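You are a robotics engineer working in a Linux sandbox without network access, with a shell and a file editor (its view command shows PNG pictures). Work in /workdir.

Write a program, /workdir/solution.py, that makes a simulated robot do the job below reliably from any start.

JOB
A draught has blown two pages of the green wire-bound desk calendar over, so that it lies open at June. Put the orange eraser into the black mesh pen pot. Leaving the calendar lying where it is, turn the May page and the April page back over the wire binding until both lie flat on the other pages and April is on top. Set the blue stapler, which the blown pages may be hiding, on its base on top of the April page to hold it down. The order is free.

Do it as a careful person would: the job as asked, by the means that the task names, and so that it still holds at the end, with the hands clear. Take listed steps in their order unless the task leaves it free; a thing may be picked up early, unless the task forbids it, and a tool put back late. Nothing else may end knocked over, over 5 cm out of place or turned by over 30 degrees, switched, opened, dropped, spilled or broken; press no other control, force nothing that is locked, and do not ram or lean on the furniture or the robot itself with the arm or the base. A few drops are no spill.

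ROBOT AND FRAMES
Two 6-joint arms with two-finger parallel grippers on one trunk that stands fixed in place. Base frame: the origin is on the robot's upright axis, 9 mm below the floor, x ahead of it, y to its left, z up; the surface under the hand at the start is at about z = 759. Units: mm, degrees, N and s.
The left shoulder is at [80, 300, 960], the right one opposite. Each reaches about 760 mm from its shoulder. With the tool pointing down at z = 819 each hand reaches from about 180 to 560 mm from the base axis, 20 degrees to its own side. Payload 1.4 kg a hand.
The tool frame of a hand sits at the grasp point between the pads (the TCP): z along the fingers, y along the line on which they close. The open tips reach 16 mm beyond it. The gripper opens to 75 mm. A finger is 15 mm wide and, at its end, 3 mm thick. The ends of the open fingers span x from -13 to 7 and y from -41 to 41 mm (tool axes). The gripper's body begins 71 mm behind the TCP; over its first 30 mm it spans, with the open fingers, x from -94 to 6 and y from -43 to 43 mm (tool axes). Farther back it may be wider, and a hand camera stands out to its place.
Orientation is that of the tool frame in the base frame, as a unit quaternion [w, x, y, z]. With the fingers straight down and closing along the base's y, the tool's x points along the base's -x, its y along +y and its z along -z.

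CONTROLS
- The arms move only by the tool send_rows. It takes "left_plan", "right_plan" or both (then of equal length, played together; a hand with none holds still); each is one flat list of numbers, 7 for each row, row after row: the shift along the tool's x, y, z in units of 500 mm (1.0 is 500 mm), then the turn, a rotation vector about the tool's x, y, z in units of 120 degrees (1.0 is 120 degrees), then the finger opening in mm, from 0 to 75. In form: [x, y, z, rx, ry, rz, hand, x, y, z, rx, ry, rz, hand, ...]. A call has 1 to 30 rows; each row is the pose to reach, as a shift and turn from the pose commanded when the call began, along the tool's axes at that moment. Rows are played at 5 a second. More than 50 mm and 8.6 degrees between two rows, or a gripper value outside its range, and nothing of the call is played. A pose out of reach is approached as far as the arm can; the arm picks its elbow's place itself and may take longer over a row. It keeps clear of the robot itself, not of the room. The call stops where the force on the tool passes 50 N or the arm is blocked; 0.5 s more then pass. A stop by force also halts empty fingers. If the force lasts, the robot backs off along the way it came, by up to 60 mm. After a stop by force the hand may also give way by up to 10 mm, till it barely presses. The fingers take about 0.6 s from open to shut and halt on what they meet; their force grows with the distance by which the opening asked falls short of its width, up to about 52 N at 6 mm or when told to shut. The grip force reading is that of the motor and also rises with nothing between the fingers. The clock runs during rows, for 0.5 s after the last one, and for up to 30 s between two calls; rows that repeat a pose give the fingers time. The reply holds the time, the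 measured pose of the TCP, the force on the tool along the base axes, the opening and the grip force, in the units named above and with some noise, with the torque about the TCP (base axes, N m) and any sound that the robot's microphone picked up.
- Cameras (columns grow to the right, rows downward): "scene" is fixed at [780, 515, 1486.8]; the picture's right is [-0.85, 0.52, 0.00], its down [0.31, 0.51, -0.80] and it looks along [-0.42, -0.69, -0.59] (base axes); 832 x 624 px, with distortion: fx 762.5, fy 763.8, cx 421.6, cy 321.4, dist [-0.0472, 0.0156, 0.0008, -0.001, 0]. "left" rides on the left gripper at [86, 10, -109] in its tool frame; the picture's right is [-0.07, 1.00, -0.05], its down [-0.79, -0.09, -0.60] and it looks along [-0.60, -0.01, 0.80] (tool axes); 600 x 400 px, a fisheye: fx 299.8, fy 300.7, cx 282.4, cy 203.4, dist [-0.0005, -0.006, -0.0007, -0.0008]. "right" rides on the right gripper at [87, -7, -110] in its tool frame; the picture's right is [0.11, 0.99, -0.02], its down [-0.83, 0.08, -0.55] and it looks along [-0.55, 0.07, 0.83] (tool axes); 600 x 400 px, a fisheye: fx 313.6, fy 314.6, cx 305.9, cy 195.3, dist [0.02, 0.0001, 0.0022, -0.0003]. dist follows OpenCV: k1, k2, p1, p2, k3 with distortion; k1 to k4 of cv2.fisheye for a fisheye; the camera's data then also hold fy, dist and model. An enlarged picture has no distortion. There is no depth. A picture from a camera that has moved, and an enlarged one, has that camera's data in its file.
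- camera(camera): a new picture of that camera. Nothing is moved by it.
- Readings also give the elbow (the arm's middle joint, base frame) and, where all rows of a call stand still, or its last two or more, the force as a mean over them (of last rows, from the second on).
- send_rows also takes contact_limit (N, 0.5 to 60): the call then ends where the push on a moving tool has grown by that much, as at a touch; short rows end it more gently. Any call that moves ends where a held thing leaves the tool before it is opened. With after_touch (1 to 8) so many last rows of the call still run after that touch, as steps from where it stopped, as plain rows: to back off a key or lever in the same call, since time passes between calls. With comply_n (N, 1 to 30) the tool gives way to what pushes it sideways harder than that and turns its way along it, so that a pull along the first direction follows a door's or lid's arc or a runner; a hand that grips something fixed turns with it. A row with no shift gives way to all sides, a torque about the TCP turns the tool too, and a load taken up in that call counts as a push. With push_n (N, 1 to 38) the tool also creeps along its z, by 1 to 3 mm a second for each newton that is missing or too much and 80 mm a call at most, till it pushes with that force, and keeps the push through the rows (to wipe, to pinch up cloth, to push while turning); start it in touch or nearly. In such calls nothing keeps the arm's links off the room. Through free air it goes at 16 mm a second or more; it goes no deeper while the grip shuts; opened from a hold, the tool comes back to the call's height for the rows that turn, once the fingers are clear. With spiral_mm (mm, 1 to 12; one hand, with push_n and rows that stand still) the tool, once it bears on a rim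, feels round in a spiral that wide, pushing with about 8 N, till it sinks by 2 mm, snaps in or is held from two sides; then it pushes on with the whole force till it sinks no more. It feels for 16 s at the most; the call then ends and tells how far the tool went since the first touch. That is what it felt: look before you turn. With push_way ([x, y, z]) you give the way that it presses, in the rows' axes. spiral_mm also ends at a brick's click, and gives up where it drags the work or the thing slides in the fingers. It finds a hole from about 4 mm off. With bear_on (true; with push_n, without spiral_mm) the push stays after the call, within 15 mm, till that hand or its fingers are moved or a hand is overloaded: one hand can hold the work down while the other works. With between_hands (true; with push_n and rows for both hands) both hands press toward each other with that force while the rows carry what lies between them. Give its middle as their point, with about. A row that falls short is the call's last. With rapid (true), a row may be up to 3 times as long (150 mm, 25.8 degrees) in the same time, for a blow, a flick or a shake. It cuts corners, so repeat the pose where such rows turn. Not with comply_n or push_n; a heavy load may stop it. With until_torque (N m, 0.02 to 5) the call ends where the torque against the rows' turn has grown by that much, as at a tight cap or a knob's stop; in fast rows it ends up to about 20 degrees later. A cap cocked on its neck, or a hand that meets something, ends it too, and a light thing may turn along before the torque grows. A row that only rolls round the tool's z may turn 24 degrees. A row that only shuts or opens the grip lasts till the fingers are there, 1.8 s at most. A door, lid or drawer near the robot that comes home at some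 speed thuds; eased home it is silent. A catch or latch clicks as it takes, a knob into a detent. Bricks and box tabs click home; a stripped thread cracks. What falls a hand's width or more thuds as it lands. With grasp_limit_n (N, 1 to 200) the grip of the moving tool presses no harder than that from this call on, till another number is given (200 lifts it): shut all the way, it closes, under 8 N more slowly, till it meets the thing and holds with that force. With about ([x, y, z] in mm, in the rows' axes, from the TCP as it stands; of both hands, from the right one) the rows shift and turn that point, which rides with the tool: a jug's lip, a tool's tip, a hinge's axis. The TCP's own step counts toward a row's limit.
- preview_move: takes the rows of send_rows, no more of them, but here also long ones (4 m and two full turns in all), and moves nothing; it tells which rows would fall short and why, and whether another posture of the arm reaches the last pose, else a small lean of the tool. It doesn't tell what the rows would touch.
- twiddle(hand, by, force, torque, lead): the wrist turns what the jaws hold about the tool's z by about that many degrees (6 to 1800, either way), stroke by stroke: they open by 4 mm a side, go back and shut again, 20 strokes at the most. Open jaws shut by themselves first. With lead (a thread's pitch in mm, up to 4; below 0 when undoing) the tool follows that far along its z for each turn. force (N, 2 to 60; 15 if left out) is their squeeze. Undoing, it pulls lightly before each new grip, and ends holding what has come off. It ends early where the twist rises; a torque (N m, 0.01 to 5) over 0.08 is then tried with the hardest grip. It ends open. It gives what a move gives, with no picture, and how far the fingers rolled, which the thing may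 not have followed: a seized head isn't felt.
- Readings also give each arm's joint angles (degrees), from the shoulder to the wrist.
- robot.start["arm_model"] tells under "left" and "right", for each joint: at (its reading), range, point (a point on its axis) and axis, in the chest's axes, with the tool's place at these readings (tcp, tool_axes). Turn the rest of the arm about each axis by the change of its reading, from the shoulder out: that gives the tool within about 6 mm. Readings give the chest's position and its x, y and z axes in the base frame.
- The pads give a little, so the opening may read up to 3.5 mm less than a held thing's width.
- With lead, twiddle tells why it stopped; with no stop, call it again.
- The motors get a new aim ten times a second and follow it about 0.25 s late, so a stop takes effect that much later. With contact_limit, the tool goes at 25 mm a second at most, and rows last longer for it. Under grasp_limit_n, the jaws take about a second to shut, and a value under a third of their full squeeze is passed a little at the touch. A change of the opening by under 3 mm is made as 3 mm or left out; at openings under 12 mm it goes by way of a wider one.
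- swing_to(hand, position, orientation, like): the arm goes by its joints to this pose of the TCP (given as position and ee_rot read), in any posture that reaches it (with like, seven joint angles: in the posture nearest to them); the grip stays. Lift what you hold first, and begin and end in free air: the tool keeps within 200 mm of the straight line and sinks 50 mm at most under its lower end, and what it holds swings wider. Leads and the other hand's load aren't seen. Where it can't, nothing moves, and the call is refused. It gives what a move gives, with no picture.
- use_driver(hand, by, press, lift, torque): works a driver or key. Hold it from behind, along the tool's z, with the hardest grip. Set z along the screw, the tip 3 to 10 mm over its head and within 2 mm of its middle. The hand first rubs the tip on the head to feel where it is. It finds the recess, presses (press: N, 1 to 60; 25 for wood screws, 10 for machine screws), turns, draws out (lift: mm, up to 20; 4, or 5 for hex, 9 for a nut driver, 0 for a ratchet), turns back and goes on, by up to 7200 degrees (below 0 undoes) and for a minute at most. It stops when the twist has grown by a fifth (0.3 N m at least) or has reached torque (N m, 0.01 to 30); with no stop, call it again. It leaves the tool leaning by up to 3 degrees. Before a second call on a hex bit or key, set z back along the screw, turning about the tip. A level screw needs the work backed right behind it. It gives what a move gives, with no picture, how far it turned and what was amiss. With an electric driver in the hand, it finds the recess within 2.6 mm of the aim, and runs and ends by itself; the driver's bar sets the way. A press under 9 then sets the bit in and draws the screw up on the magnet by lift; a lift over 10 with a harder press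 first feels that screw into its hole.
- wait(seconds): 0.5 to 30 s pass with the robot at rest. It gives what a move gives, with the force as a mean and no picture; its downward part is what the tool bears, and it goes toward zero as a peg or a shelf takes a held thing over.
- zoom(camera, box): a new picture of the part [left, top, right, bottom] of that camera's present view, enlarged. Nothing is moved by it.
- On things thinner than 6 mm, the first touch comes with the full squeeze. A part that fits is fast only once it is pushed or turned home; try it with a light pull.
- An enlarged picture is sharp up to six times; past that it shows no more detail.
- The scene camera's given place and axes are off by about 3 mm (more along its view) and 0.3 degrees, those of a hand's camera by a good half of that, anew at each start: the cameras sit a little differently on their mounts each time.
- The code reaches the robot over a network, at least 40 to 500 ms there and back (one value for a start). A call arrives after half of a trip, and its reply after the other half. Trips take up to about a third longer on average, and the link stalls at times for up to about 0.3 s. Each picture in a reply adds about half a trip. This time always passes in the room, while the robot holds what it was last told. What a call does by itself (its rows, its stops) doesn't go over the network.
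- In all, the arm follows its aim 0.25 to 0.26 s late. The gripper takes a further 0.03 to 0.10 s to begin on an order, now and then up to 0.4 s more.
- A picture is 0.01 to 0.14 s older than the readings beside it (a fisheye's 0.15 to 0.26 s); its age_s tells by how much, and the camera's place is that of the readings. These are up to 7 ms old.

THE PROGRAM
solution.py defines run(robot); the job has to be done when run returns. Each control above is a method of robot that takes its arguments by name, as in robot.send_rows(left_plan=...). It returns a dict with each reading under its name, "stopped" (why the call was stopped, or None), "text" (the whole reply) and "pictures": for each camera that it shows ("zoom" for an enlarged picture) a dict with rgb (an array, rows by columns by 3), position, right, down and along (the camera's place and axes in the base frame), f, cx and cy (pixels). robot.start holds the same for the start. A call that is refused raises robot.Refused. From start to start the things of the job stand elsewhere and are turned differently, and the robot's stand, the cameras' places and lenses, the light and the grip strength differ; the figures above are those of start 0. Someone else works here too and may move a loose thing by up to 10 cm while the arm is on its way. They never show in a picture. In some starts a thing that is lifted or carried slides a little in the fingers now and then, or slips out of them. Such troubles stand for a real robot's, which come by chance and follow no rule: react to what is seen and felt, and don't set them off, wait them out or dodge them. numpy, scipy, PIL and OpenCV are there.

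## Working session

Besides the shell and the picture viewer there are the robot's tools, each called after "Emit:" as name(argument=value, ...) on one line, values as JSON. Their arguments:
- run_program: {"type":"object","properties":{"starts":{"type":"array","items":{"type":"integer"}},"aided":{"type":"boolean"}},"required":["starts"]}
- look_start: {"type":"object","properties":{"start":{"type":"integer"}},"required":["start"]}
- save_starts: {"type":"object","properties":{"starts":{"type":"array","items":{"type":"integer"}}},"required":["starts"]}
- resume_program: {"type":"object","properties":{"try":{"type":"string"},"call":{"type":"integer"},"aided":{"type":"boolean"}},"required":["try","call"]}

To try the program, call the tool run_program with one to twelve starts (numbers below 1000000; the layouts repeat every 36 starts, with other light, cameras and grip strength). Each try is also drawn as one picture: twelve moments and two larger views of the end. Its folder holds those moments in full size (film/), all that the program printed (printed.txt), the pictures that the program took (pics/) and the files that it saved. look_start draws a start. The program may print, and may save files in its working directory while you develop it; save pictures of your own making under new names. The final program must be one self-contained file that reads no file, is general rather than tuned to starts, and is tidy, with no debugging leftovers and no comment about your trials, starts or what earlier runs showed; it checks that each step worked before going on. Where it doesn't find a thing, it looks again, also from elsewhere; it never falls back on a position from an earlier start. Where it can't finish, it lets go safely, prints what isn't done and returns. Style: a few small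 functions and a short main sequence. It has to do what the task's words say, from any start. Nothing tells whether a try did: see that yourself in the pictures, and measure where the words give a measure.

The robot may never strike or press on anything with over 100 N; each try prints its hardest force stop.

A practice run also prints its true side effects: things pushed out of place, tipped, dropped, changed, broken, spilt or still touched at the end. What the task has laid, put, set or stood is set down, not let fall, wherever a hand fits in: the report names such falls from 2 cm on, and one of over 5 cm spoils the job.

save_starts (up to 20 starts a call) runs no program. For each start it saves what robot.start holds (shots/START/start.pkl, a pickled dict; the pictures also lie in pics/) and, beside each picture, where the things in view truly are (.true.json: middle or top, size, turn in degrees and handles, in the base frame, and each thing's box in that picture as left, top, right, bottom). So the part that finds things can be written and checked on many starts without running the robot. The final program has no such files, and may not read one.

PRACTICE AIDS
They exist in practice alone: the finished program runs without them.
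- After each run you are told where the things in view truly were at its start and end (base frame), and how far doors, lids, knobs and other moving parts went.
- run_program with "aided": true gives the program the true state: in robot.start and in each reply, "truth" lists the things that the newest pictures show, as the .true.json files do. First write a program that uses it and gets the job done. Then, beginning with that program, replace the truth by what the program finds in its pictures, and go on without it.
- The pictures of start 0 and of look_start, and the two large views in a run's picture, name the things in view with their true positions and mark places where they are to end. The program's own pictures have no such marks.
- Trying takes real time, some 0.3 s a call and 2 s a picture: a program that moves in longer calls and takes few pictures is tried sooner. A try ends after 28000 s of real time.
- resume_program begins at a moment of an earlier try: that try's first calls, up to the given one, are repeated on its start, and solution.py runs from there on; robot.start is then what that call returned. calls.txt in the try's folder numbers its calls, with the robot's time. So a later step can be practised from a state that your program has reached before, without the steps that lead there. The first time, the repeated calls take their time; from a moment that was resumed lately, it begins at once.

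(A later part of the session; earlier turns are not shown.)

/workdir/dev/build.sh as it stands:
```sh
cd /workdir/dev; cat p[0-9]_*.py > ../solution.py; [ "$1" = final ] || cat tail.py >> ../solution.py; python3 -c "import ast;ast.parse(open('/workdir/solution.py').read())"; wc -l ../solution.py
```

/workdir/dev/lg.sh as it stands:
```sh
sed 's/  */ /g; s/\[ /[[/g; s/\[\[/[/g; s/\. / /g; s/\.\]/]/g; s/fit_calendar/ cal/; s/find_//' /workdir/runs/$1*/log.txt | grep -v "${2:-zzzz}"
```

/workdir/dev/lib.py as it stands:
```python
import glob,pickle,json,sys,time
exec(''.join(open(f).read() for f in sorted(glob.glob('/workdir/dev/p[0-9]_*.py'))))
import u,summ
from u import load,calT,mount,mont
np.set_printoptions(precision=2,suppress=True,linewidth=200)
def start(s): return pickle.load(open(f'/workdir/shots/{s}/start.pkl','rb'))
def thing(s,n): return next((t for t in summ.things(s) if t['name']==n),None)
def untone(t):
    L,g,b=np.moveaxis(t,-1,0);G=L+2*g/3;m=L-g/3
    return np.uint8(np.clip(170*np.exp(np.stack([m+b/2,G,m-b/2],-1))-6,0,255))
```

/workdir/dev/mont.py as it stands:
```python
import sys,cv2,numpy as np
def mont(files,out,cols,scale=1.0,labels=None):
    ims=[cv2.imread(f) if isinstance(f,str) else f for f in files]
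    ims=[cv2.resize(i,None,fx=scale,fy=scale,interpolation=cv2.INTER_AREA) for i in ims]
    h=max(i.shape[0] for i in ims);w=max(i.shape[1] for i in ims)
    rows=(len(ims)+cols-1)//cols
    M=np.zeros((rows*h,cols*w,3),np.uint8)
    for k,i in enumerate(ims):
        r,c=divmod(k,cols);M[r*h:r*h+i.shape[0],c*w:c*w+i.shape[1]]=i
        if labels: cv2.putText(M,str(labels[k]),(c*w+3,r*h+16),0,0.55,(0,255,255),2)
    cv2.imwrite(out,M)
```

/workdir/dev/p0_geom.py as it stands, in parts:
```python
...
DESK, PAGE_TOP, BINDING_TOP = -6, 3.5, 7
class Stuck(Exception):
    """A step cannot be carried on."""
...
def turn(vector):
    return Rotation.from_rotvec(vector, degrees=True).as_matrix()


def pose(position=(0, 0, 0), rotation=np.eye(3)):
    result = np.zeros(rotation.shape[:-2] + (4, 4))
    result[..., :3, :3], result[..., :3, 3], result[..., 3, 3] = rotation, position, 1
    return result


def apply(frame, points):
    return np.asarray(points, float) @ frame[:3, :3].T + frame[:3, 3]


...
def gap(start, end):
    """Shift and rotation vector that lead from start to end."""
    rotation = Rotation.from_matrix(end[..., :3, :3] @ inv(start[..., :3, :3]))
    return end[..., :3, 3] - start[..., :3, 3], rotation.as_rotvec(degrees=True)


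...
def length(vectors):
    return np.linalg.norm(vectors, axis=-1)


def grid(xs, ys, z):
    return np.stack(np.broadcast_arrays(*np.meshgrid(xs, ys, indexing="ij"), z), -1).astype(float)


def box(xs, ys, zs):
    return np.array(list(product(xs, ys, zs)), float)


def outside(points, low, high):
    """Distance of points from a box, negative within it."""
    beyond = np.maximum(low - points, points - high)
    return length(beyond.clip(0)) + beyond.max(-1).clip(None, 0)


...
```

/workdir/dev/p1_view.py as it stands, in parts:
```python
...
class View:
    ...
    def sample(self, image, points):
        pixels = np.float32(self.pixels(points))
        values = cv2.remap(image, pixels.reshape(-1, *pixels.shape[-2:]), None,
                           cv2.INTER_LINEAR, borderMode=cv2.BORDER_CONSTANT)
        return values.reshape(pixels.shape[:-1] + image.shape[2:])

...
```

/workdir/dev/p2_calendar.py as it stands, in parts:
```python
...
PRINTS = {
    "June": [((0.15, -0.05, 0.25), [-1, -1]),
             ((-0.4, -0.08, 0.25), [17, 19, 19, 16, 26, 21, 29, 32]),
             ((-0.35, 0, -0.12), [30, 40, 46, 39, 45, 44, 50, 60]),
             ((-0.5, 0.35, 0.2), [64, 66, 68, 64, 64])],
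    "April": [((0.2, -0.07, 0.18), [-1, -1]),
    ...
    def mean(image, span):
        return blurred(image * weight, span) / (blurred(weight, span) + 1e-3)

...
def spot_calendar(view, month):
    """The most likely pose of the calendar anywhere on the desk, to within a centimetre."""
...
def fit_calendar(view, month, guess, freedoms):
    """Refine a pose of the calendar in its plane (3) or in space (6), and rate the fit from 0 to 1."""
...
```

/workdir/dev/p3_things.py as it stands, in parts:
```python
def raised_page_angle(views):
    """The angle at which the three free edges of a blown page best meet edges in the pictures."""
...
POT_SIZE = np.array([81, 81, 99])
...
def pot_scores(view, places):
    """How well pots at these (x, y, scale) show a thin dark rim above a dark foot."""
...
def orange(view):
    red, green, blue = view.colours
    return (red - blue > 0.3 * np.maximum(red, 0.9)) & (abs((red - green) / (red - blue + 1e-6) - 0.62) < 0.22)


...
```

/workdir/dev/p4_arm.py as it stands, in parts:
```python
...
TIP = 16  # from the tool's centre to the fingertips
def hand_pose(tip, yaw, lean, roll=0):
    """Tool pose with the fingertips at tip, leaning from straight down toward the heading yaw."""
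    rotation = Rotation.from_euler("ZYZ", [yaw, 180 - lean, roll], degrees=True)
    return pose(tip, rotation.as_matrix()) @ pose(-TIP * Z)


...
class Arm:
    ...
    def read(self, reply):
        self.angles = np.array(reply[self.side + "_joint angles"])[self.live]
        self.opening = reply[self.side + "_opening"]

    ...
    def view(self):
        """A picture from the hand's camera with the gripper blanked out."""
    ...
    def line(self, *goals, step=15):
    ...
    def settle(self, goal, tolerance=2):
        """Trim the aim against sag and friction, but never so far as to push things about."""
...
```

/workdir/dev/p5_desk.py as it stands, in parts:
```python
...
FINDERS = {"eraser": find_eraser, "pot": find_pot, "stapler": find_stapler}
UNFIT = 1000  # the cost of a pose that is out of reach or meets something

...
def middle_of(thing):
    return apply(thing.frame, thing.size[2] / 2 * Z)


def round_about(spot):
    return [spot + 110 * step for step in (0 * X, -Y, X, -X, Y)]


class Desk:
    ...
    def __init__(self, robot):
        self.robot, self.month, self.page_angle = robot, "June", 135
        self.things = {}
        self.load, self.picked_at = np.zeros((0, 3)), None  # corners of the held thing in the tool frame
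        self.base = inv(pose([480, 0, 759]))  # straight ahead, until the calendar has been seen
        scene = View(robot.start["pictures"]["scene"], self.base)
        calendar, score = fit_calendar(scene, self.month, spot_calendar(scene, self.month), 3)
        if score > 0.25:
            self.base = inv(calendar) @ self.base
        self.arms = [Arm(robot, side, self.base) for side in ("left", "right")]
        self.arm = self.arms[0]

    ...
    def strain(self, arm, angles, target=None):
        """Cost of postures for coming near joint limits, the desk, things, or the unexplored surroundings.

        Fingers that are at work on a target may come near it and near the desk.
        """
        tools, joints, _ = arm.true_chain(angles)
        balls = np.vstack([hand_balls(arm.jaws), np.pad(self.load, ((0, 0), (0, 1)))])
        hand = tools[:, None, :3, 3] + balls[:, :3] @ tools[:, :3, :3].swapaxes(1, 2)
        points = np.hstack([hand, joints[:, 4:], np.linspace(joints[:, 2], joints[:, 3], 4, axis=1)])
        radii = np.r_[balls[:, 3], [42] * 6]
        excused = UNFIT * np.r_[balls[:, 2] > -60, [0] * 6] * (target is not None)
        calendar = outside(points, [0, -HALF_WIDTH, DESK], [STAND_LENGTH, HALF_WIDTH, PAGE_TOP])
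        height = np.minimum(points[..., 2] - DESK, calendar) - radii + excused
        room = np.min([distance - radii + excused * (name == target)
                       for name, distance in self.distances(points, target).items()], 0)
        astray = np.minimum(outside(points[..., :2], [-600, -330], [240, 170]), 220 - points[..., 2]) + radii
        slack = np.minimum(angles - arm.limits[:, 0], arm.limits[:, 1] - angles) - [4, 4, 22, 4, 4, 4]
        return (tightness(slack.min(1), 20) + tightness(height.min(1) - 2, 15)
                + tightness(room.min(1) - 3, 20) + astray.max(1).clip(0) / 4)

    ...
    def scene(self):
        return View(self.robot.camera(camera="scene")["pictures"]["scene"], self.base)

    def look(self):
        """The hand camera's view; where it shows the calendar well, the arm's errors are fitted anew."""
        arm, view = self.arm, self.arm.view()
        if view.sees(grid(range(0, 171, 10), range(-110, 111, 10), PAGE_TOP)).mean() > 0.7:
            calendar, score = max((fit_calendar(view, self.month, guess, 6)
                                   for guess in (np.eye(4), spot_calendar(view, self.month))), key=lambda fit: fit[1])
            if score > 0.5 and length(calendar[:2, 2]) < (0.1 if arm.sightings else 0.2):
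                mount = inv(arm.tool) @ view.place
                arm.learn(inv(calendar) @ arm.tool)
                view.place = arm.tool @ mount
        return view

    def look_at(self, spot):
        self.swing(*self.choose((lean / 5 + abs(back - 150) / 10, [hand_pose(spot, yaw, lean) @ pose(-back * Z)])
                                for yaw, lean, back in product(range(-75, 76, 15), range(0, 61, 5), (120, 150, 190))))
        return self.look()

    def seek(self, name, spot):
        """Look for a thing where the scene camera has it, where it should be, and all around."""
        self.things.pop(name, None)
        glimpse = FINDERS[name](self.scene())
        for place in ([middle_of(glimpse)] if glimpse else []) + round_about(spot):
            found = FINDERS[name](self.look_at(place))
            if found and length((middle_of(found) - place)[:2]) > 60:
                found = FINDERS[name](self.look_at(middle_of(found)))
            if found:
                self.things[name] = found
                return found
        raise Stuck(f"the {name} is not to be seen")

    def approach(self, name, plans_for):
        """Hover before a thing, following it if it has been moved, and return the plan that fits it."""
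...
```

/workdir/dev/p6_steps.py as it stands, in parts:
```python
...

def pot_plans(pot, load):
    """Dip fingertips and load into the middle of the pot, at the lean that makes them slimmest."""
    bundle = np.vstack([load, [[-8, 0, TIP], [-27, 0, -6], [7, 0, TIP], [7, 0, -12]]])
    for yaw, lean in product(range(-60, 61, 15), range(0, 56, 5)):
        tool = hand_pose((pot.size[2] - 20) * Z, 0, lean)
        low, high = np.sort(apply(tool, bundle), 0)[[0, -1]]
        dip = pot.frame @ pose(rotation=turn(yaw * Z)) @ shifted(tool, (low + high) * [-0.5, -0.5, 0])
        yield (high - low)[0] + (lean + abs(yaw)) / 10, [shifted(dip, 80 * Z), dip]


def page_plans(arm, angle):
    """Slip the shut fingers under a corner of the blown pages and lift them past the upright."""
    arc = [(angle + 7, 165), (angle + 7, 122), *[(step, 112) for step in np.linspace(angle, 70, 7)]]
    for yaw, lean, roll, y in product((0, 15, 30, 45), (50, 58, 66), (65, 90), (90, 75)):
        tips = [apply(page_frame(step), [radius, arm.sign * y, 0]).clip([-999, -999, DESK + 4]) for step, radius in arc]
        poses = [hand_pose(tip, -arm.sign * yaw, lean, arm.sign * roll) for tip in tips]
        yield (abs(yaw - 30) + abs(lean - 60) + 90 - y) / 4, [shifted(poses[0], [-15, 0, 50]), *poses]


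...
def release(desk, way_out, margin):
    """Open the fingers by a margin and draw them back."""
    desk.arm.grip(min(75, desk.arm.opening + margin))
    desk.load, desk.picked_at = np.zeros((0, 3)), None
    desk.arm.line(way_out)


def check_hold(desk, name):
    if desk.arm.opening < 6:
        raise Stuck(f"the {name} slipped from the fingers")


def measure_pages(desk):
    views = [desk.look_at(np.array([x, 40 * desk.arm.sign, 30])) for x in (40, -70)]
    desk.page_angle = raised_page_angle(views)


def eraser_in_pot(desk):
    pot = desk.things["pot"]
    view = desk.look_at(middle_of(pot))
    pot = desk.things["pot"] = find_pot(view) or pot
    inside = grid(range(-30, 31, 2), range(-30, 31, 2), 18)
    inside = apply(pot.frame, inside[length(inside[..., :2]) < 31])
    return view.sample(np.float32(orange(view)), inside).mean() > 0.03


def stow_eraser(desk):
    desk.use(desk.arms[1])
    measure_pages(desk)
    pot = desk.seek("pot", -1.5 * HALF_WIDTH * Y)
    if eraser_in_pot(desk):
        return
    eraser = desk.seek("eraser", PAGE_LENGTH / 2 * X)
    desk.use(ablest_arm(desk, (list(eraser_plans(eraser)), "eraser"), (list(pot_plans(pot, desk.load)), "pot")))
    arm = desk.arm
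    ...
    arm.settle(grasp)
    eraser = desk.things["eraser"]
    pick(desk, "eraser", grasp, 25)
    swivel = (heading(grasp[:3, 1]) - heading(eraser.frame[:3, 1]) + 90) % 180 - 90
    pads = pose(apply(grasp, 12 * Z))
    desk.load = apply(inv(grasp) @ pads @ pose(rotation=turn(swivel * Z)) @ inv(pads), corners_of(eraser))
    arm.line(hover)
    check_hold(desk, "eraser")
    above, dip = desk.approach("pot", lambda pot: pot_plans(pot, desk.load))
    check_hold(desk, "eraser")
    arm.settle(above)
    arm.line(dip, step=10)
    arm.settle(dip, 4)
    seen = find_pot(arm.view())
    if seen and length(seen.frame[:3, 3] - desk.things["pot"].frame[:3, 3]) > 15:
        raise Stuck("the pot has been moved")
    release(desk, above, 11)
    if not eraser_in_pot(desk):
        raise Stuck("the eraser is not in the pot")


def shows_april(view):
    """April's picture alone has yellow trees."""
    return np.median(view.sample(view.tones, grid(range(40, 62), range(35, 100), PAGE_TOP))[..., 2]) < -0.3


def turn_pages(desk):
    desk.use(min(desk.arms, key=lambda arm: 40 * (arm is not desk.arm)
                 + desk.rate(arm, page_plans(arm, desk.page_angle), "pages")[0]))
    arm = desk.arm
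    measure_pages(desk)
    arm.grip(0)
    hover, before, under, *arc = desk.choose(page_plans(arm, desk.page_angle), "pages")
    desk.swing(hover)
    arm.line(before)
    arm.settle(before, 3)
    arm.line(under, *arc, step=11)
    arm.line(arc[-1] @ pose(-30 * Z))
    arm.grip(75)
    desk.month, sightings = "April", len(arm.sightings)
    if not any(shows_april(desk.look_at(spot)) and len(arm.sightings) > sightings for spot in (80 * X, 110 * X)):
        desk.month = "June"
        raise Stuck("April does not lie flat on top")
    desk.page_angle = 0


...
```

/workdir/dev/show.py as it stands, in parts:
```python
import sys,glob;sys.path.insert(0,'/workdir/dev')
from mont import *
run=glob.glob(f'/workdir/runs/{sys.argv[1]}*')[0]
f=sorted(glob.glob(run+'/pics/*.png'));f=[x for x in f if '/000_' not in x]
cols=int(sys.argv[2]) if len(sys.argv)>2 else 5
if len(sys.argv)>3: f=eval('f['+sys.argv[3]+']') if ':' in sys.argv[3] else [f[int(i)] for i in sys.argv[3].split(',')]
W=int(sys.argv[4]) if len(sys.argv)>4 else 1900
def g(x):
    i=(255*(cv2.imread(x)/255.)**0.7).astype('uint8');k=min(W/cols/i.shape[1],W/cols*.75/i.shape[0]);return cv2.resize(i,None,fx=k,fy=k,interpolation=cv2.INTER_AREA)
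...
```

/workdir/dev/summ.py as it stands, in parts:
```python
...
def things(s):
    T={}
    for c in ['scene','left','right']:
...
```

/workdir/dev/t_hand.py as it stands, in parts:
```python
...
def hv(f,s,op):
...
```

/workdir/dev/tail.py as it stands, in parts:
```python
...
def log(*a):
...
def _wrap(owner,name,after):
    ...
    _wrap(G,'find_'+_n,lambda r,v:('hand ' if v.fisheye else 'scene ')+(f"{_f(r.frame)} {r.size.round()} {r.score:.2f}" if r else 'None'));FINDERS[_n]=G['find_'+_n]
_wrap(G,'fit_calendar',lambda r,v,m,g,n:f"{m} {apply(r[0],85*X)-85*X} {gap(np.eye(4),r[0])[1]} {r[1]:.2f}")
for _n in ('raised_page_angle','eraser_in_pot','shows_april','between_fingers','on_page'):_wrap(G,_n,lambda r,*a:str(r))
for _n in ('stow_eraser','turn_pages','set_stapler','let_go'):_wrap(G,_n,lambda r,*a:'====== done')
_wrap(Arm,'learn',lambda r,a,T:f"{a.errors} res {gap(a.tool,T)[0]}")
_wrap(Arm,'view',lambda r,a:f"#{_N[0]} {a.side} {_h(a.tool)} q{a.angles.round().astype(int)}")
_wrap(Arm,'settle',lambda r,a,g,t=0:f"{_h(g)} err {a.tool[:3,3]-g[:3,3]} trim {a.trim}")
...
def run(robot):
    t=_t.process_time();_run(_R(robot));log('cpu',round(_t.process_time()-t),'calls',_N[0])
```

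```bash
cd /workdir; sh dev/lg.sh 014; python3 dev/show.py 014 6
```

```text
 cal June [72.8 127 0 ] [0 0 3] 0.64
view #5 right [-4 -51 119] yaw30 lean40 q[38 54 53 34 93 4]
 cal June [0.3 2.9 1.3] [-1.8 -0.1 2.6] 0.66
 cal June [0.4 2.9 1.2] [-1.8 -0.1 2.6] 0.66
learn [-0.4 -0 0.2 -0.8 0.2 2.6 -6.2 -1 -3.3] res [-0.4 -0.1 -0.3]
view #8 right [-34 -82 146] yaw30 lean35 q[37 49 53 45 92 0]
 cal June [1 -2.9 1.1] [-0.1 0.2 -0.1] 0.65
 cal June [1.1 -2.9 1.1] [-0.1 0.2 -0.1] 0.65
learn [-0.8 -0 0.4 -1.1 -0.2 2.1 -8.8 2.8 -3.9] res [-0.9 0.9 -0.7]
view #11 right [-124 -72 161] yaw30 lean25 q[43 41 59 56 94 6]
 cal June [-1.9 5.7 -0.9] [0.2 0.2 0.4] 0.62
 cal June [-2 5.6 -0.7] [0.2 0.3 0.3] 0.62
learn [0.5 -0.4 0.6 -0.8 0.9 3.4 -0.9 -5.7 -5 ] res [0.2 -1 -0.4]
raised_page_angle 149.75
pot scene [12 -220 -6] y0 [81 81 99] 0.56
view #15 right [-54 -217 175] yaw1 lean24 q[26 39 58 60 98 18]
 cal June [-1.4 -5.3 0.2] [-0.4 0.6 -0.2] 0.63
 cal June [-1.2 -5.2 -0 ] [-0.4 0.5 -0.2] 0.63
learn [0.7 -1 1.7 -1.5 0.8 3.7 2.2 -5 -5.8] res [-0.5 0.8 -2 ]
pot hand [10 -218 -6] y0 [80 80 98] 0.85
view #18 right [-54 -216 174] yaw1 lean24 q[26 39 59 60 98 18]
 cal June [0.1 -1.7 -0 ] [-0.1 0.4 -0.1] 0.63
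 cal June [0.2 -1.4 -0.2] [-0.1 0.4 -0.1] 0.63
learn [0.6 -1 1.6 -1.5 0.7 3.6 1.1 -4.3 -6.3] res [-0.6 0.3 -0.9]
pot hand [10 -218 -6] y0 [80 80 98] 0.85
eraser_in_pot False
eraser scene [51 -70 4] y-0 [62 22 12] 0.92
view #22 right [-32 -92 138] yaw15 lean35 q[37 48 55 44 100 13]
 cal June [-0 5.3 -1 ] [0.2 -0 0.1] 0.66
 cal June [-0.1 5.2 -1 ] [0.2 -0 0.1] 0.66
learn [0.2 -0.8 1.8 -1.7 0.5 3.2 -0.7 -3.6 -3.3] res [-0.4 -1.5 0.3]
eraser hand [52 -68 4] y-2 [62 22 12] 0.87
rate left eraser 10 [27 -77 52] yaw28 lean45 . [44 -68 9] yaw28 lean45
rate left pot 40 [21 -221 72] yaw-15 lean55 . [21 -221 72] yaw-15 lean55
rate right eraser 8 [27 -77 52] yaw28 lean45 . [44 -68 9] yaw28 lean45
rate right pot 34 [18 -218 72] yaw0 lean40 . [18 -218 72] yaw0 lean40
grip (56,) -> 56.0 at [-31 -95 137] yaw15 lean35
rate right eraser 8 [27 -77 52] yaw28 lean45 . [44 -68 9] yaw28 lean45
view #26 right [16 -81 92] yaw28 lean46 q[34 51 66 18 92 0]
 cal June [0.4 -3.3 -0.1] [0 0.2 -0.5] 0.60
 cal June [0.2 -3.6 -0 ] [0 0.2 -0.4] 0.60
learn [0.7 -0.6 0.7 -0.9 0.9 3.5 0.9 -6.1 -6 ] res [-0.2 0.2 -0.2]
eraser hand [53 -69 4] y-1 [61 22 12] 0.93
rate right eraser 5 [28 -78 52] yaw29 lean45 . [44 -69 9] yaw29 lean45
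settle [44 -69 9] yaw29 lean45 err [0.1 0.8 0.9] trim [2.1 -0.1 -3.9]
grip (0, 25) -> 21.6 at [47 -67 13] yaw29 lean46
rate right pot 66 [3 -219 72] yaw0 lean30 . [3 -219 72] yaw0 lean30
view #35 right [0 -216 142] yaw1 lean29 q[24 48 53 53 99 15]
 cal June [0.5 -1.9 -0 ] [-0.2 0.3 0 ] 0.66
 cal June [0.4 -1.9 0 ] [-0.2 0.3 0 ] 0.66
learn [0.5 -1.2 1.8 -1.3 0.7 3.4 1.3 -3 -6.9] res [-0.9 0.5 -1 ]
pot hand [10 -218 -6] y0 [81 81 99] 0.78
rate right pot 65 [3 -220 73] yaw0 lean30 . [3 -220 73] yaw0 lean30
settle [3 -220 153] yaw0 lean30 err [0.5 -0.5 0.2] trim [1.6 -2.9 7.3]
settle [3 -220 73] yaw0 lean30 err [15.9 0.4 22.3] trim [-12 -5 -9]
view #44 right [20 -219 96] yaw-1 lean37 q[24 45 72 29 101 15]
pot hand None
grip (32.4,) -> 32.3 at [1 -224 80] yaw-0 lean33
view #49 right [-53 -220 174] yaw0 lean24 q[26 39 59 61 99 18]
 cal June [-2.2 2.2 -0.5] [-0.1 0.3 0.2] 0.66
 cal June [-2.4 1.9 -0.3] [-0 0.4 0.2] 0.66
learn [0.7 -0.6 1.1 -1.3 0.9 3.7 -0.3 -5.9 -5.7] res [-0.2 -0.7 -0.8]
pot hand [-5 -220 -6] y0 [81 81 99] 0.83
eraser_in_pot True
stow_eraser ====== done
rate left pages 56 [-152 75 65] yaw-54 lean50 . [38 75 105] yaw-54 lean50
rate right pages 7 [-152 -90 65] yaw79 lean58 . [38 -90 105] yaw79 lean58
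view #52 right [-45 -63 157] yaw15 lean35 q[41 52 44 53 102 16]
 cal June [1.8 4.8 -0.8] [0.3 -0.3 0.1] 0.70
 cal June [1.7 4.8 -0.7] [0.3 -0.2 0.1] 0.70
learn [0.7 -0.6 -0 0.2 1 3.8 1.5 -6.5 -8.6] res [-0.7 -2.1 0.2]
view #55 right [-127 -57 164] yaw15 lean25 q[46 46 50 62 101 23]
 cal June [-0.7 2.6 0.4] [0.3 0.1 0.4] 0.67
 cal June [-0.5 2.6 0.3] [0.4 0.1 0.4] 0.67
learn [0.9 -1.3 0.8 0.3 1.1 4.2 5.3 -5.8 -9.7] res [-0.5 0.4 -0.7]
raised_page_angle 149.5
grip (0,) -> 0.0 at [-127 -58 162] yaw15 lean25
rate right pages 7 [-151 -90 66] yaw79 lean58 . [38 -90 105] yaw79 lean58
settle [-151 -90 66] yaw79 lean58 err [0.1 0.8 1 ] trim [0.2 -0.2 -3.5]
grip (75,) -> 74.9 at [17 -103 110] yaw79 lean57
view #66 right [12 -67 122] yaw45 lean41 q[33 56 47 37 80 -16]
 cal April [-4.9 -5.9 6.8] [-0.5 2.7 -1 ] 0.62
 cal April [-4.7 -6.2 6.7] [-0.2 2.7 -0.5] 0.62
learn [0.8 -1.1 0.2 -0.3 1 3.3 1.5 -4.8 -15.9] res [-0.6 2.2 -7.3]
shows_april False
view #69 right [35 -74 116] yaw45 lean45 q[31 57 49 31 78 -15]
 cal April [-0.1 -0.6 2.4] [-0.8 1.2 -0.9] 0.66
 cal April [4.8 1.4 -2.3] [0.2 -0 0.3] 0.66
learn [0.8 -0.8 1 -1.1 1.2 3.6 -1 -6 -8.7] res [-2.5 0.1 0.9]
shows_april False
!! STUCK in turn_pages April does not lie flat on top
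let_go ====== done
rate left pages 55 [-151 75 66] yaw-54 lean50 . [38 75 105] yaw-54 lean50
rate right pages 5 [-151 -90 66] yaw79 lean58 . [38 -90 105] yaw79 lean58
view #73 right [-19 -101 161] yaw45 lean36 q[32 49 48 48 80 -16]
 cal June [-0.7 -0.7 0.2] [0.5 0.9 1.1] 0.50
 cal June [0.1 -1.7 -0.8] [1.6 0.6 2.4] 0.47
learn [0.5 -0.8 0.8 -1.1 1.4 3.5 -4.2 -1 -9.7] res [-3.5 3 -0.7]
view #76 right [-111 -83 160] yaw45 lean25 q[40 43 56 58 85 -11]
 cal June [4.6 0.5 -3.3] [1.8 -1 2.5] 0.45
 cal June [4.9 0.7 -3.6] [1.8 -1 2.5] 0.45
raised_page_angle 118.0
grip (0,) -> 0.0 at [-113 -84 161] yaw45 lean25
rate right pages 9 [-95 -90 135] yaw84 lean50 . [38 -90 105] yaw84 lean50
settle [-95 -90 135] yaw84 lean50 err [0.3 0.3 1.4] trim [-0.3 -0.3 -5.3]
grip (75,) -> 74.7 at [19 -99 114] yaw84 lean50
view #86 right [-1 -50 122] yaw30 lean41 q[37 56 48 37 92 0]
 cal April [-0 4.9 0 ] [0.1 -0.2 -0.2] 0.69
 cal April [0 5 0] [0.1 -0.2 -0.2] 0.69
learn [0.3 -0.6 0.7 -1 1 3.3 -3.2 -3.2 -7.1] res [-0.4 -2.5 -0.1]
shows_april True
turn_pages ====== done
stapler scene [-110 22 -6] y-98 [138 35 51] 0.85
view #90 right [-150 -22 152] yaw44 lean25 q[49 46 53 57 90 -2]
 cal April [1.5 4.4 0.3] [0.4 -0.2 0.4] 0.68
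 cal April [1.5 4.3 0.4] [0.4 -0.1 0.4] 0.68
learn [0.9 -1.3 1.1 -0.3 1.4 4.1 2.5 -5.6 -10.2] res [-0.8 -0 -0.2]
stapler hand [-108 8 -6] y86 [156 40 58] 0.95
on_page False
rate left stapler 27 [-108 -1 19] yaw-94 lean35 . [55 27 86] yaw-60 lean35
rate right stapler 6105 [-107 18 21] yaw86 lean42 . [52 -11 82] yaw60 lean42
view #95 left [17 19 138] yaw-15 lean25 q[18 47 55 54 92 5]
 cal April [-2.4 1.4 -7.4] [-0.6 3.3 1 ] 0.71
 cal April [-2.4 1.4 -7.4] [-0.6 3.4 1 ] 0.71
learn [0.8 -0.9 -0 -1.7 1.4 -0.9 -12 3.1 -6.6] res [-1 0.1 -0.5]
grip (75,) -> 75.0 at [12 17 142] yaw-16 lean27
rate left stapler 31 [-108 -3 21] yaw-94 lean42 . [54 11 82] yaw-60 lean42
view #100 left [-101 73 112] yaw-94 lean42 q[3 32 89 59 47 -86]
 cal April [-1.1 -1.1 -6.5] [1.6 0.5 0.6] 0.58
 cal April [-5.1 7.5 -3.1] [1 1 -0.2] 0.65
learn [-0.3 -1.2 0.1 -1.3 0.5 -2.4 -9.6 -6.8 -9.7] res [-0.9 -0.8 -1.3]
stapler hand [-108 7 -6] y85 [156 39 58] 0.96
rate left stapler 30 [-109 -3 21] yaw-95 lean42 . [54 11 82] yaw-60 lean42
settle [-109 -3 21] yaw-95 lean42 err [0.8 -1.3 2.2] trim [-1.9 0.2 -4.8]
view #105 left [-108 -5 23] yaw-95 lean43 q[13 39 100 33 48 -73]
between_fingers True
grip (0, 200) -> 36.5 at [-109 -4 20] yaw-95 lean43
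settle [-109 -3 54] yaw-95 lean42 err [-1 1.2 -3.2] trim [5.9 -3.1 9.4]
settle [77 -29 35] yaw-60 lean42 err [-0.3 0.7 2.3] trim [5.8 -3.6 7.1]
grip (75,) -> 75.0 at [77 -30 28] yaw-60 lean42
stapler scene [83 -42 4] y-66 [147 37 55] 0.78
view #117 left [17 -2 149] yaw-30 lean29 q[18 48 52 54 84 -6]
 cal April [2.2 -2.6 -1.4] [0.1 0.5 -0.5] 0.49
 cal April [2.2 -2.7 -1.3] [0.1 0.5 -0.5] 0.49
stapler hand [75 -24 4] y119 [156 39 58] 0.94
on_page True
set_stapler ====== done
cpu 42 calls 119
```

View /workdir/dev/m1.png

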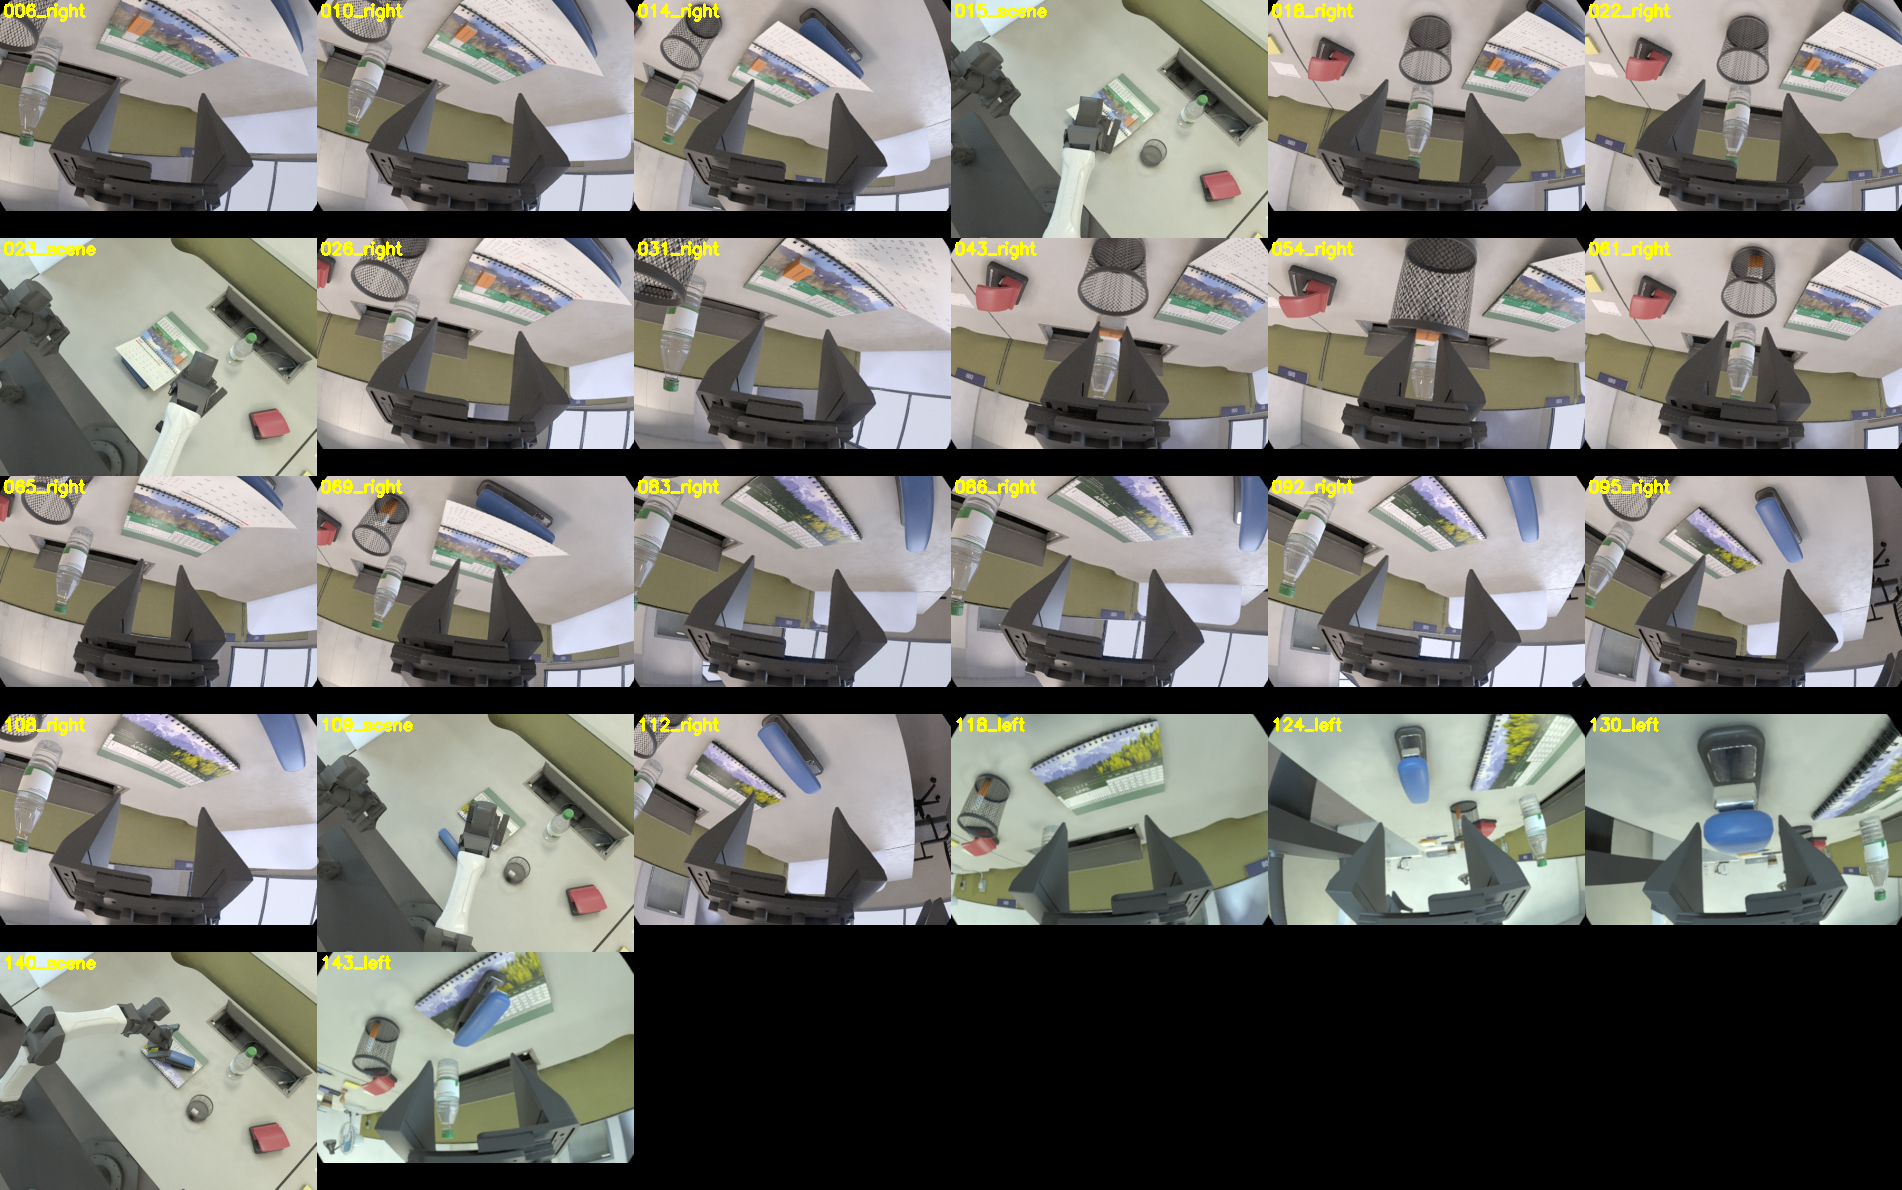

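```bash
cd /workdir/dev; cat > t_apr.py <<'E'
from t_hand import *
for f in ('006','010','065','083','086','092','108'):
    c,v=hv(f'../runs/014_start2/pics/{f}_right.png',2,75)
    r={m:fit_calendar(v,m,spot_calendar(v,m),6) for m in PRINTS};F=max(r.values(),key=lambda x:x[1])[0]
    t=v.sample(v.tones,apply(F,grid(range(36,64),range(35,100),PAGE_TOP)))
    print(f,{m:round(x[1],2) for m,x in r.items()},np.percentile(t[...,2],[10,25,50]),np.percentile(t[...,1],[50,75,90]),np.percentile(t[...,1]-t[...,2],[50,80]))
E
export OMP_NUM_THREADS=1 OPENBLAS_NUM_THREADS=1; python3 t_apr.py
```

```text
006 {'June': 0.66, 'April': 0.54} [-0.15 -0.03  0.23] [-0.1  -0.01  0.04] [-0.32  0.08]
010 {'June': 0.65, 'April': 0.54} [-0.16 -0.06  0.21] [-0.09 -0.    0.04] [-0.31  0.1 ]
065 {'June': 0.7, 'April': 0.56} [-0.19 -0.09  0.18] [-0.1   0.    0.05] [-0.28  0.13]
083 {'June': 0.47, 'April': 0.62} [-0.32 -0.24 -0.13] [0.11 0.15 0.17] [0.24 0.42]
086 {'June': 0.49, 'April': 0.66} [-0.2  -0.07  0.  ] [0.06 0.08 0.13] [0.05 0.17]
092 {'June': 0.47, 'April': 0.69} [-0.67 -0.51 -0.39] [0.22 0.26 0.33] [0.6 0.8]
108 {'June': 0.48, 'April': 0.69} [-1.09 -0.85 -0.68] [0.34 0.42 0.53] [1.02 1.31]
```

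```bash
cd /workdir/dev; cat > ed.py <<'E'
def ed(f,*pairs):
    s=open(f).read()
    for a,b in zip(pairs[::2],pairs[1::2]):
        if isinstance(a,tuple):
            i=s.index(a[0]);j=s.index(a[1],i);s=s[:i]+b+s[j:]
        else:
            assert a in s,a
            s=s.replace(a,b)
    open(f,'w').write(s)
E
python3 - <<'E'
from ed import ed
s=open('p2_calendar.py').read()
s+='''def find_calendar(view, month):
    """The calendar's pose in a hand's view, tried from where it is expected and from where it is spotted."""
    return max((fit_calendar(view, month, guess, 6) for guess in (np.eye(4), spot_calendar(view, month))),
               key=lambda fit: fit[1])


'''
open('p2_calendar.py','w').write(s)
ed('p5_desk.py',
('            calendar, score = max((fit','            if score > 0.5'),'            calendar, score = find_calendar(view, self.month)\n',
'''        astray = np.minimum(outside(points[..., :2], [-600, -330], [240, 170]), 220 - points[..., 2]) + radii
''','''        astray = np.min([outside(points, *corners) for corners in FREE_SPACE], 0) + radii
''',
'''UNFIT = 1000''','''# Other things may stand anywhere except before the calendar, over it, and high above the desk.
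FREE_SPACE = [([-900, -330, -99], [100, 170, 900]), ([-900, -170, -99], [240, 170, 900]),
              ([-900, -900, 220], [900, 900, 900])]
UNFIT = 1000''',
'''                view.place = arm.tool @ mount
        return view''','''                view.place = arm.tool @ mount
        self.last_view = view
        return view''',
"        self.things = {}\n","        self.things, self.last_view = {}, None\n")
ed('p6_steps.py',
('def pot_plans','def page_plans'),'''def pot_plans(pot, load):
    """Dip fingertips and load into the pot, the deeper the slimmer they are, with room before the load's nose."""
    bundle = np.vstack([load, [[-8, 0, TIP], [-27, 0, -6], [7, 0, TIP], [7, 0, -12]]])
    for yaw, lean in product(range(-60, 61, 15), range(0, 56, 5)):
        low, high = np.sort(apply(hand_pose(0, 0, lean), bundle), 0)[[0, -1]]
        spare = pot.size[0] - 6 - (high - low)[0]
        x = pot.size[0] / 2 - 3 - max(spare / 2, 13) - high[0]
        frame = pot.frame @ pose(pot.size[2] * Z, turn(yaw * Z))
        yield (40 - spare + (lean + abs(yaw)) / 10,
               [frame @ hand_pose([x, 0, z], 0, lean) for z in (65, 8 - low[2], -np.clip(spare - 6, 3, 20))])


''',
('def measure_pages','def stow_eraser'),'''def measure_pages(desk):
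    desk.page_angle = raised_page_angle([desk.last_view, desk.look_at(np.array([-60, 90 * desk.arm.sign, 40]))])


def eraser_in_pot(desk):
    pot = desk.things["pot"]
    inside = grid(range(-30, 31, 2), range(-30, 31, 2), 18)
    inside = apply(pot.frame, inside[length(inside[..., :2]) < 31])
    return desk.last_view.sample(np.float32(orange(desk.last_view)), inside).mean() > 0.03


''',
('    above, dip = desk.approach','    release(desk, above'),'''    above, brink, dip = desk.approach("pot", lambda pot: pot_plans(pot, desk.load))
    arm.line(brink)
    arm.settle(brink)
    check_hold(desk, "eraser")
    if not pot_stands_at(arm.view(), desk.things["pot"]):
        raise Stuck("the pot has been moved")
    arm.line(dip, step=8)
''',
'''    if not eraser_in_pot(desk):
''','''    desk.seek("pot", middle_of(desk.things["pot"]))
    if not eraser_in_pot(desk):
''',
'def stow_eraser','''def pot_stands_at(view, pot):
    places = box(range(-10, 11, 2), range(-10, 11, 2), [-0.04, -0.02, 0, 0.02, 0.04])
    score = pot_scores(view, places + [*pot.frame[:2, 3], pot.size[0] / POT_SIZE[0]]).max()
    return score if score > 0.2 else False


def stow_eraser''',
('def shows_april','def turn_pages'),'''def shows_april(view):
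    (calendar, april), (_, june) = find_calendar(view, "April"), find_calendar(view, "June")
    return april > max(0.5, june + 0.06) and length(calendar[:2, 2]) < 0.1


''',
('    desk.month, sightings','        desk.month = "June"'),'''    desk.month = "April"
    if not any(shows_april(desk.look_at(spot)) for spot in (70 * X, 30 * X)):
''')
ed('p5_desk.py',
('    def seek(self','            found = FINDERS[name](self.look_at(place))'),'''    def spots_for(self, name, spot):
        """Where to look for a thing: where it was last, where the scene camera sees it, and all around."""
        if self.things.pop(name, None):
            yield spot
        glimpse = FINDERS[name](self.scene())
        if glimpse:
            yield middle_of(glimpse)
        yield from round_about(spot)

    def seek(self, name, spot):
        for place in self.spots_for(name, spot):
''')
ed('tail.py',"'between_fingers',","'between_fingers','pot_stands_at',",
"_wrap(G,'fit_calendar',lambda r,v,m,g,n:","_wrap(G,'find_calendar',lambda r,v,m:",
"_wrap(Arm,'learn',lambda r,a,T:f\"{a.errors} res {gap(a.tool,T)[0]}\")\n","",
"log('cpu'","log('cpu'")
E
sh build.sh
```

```text
982 ../solution.py
```

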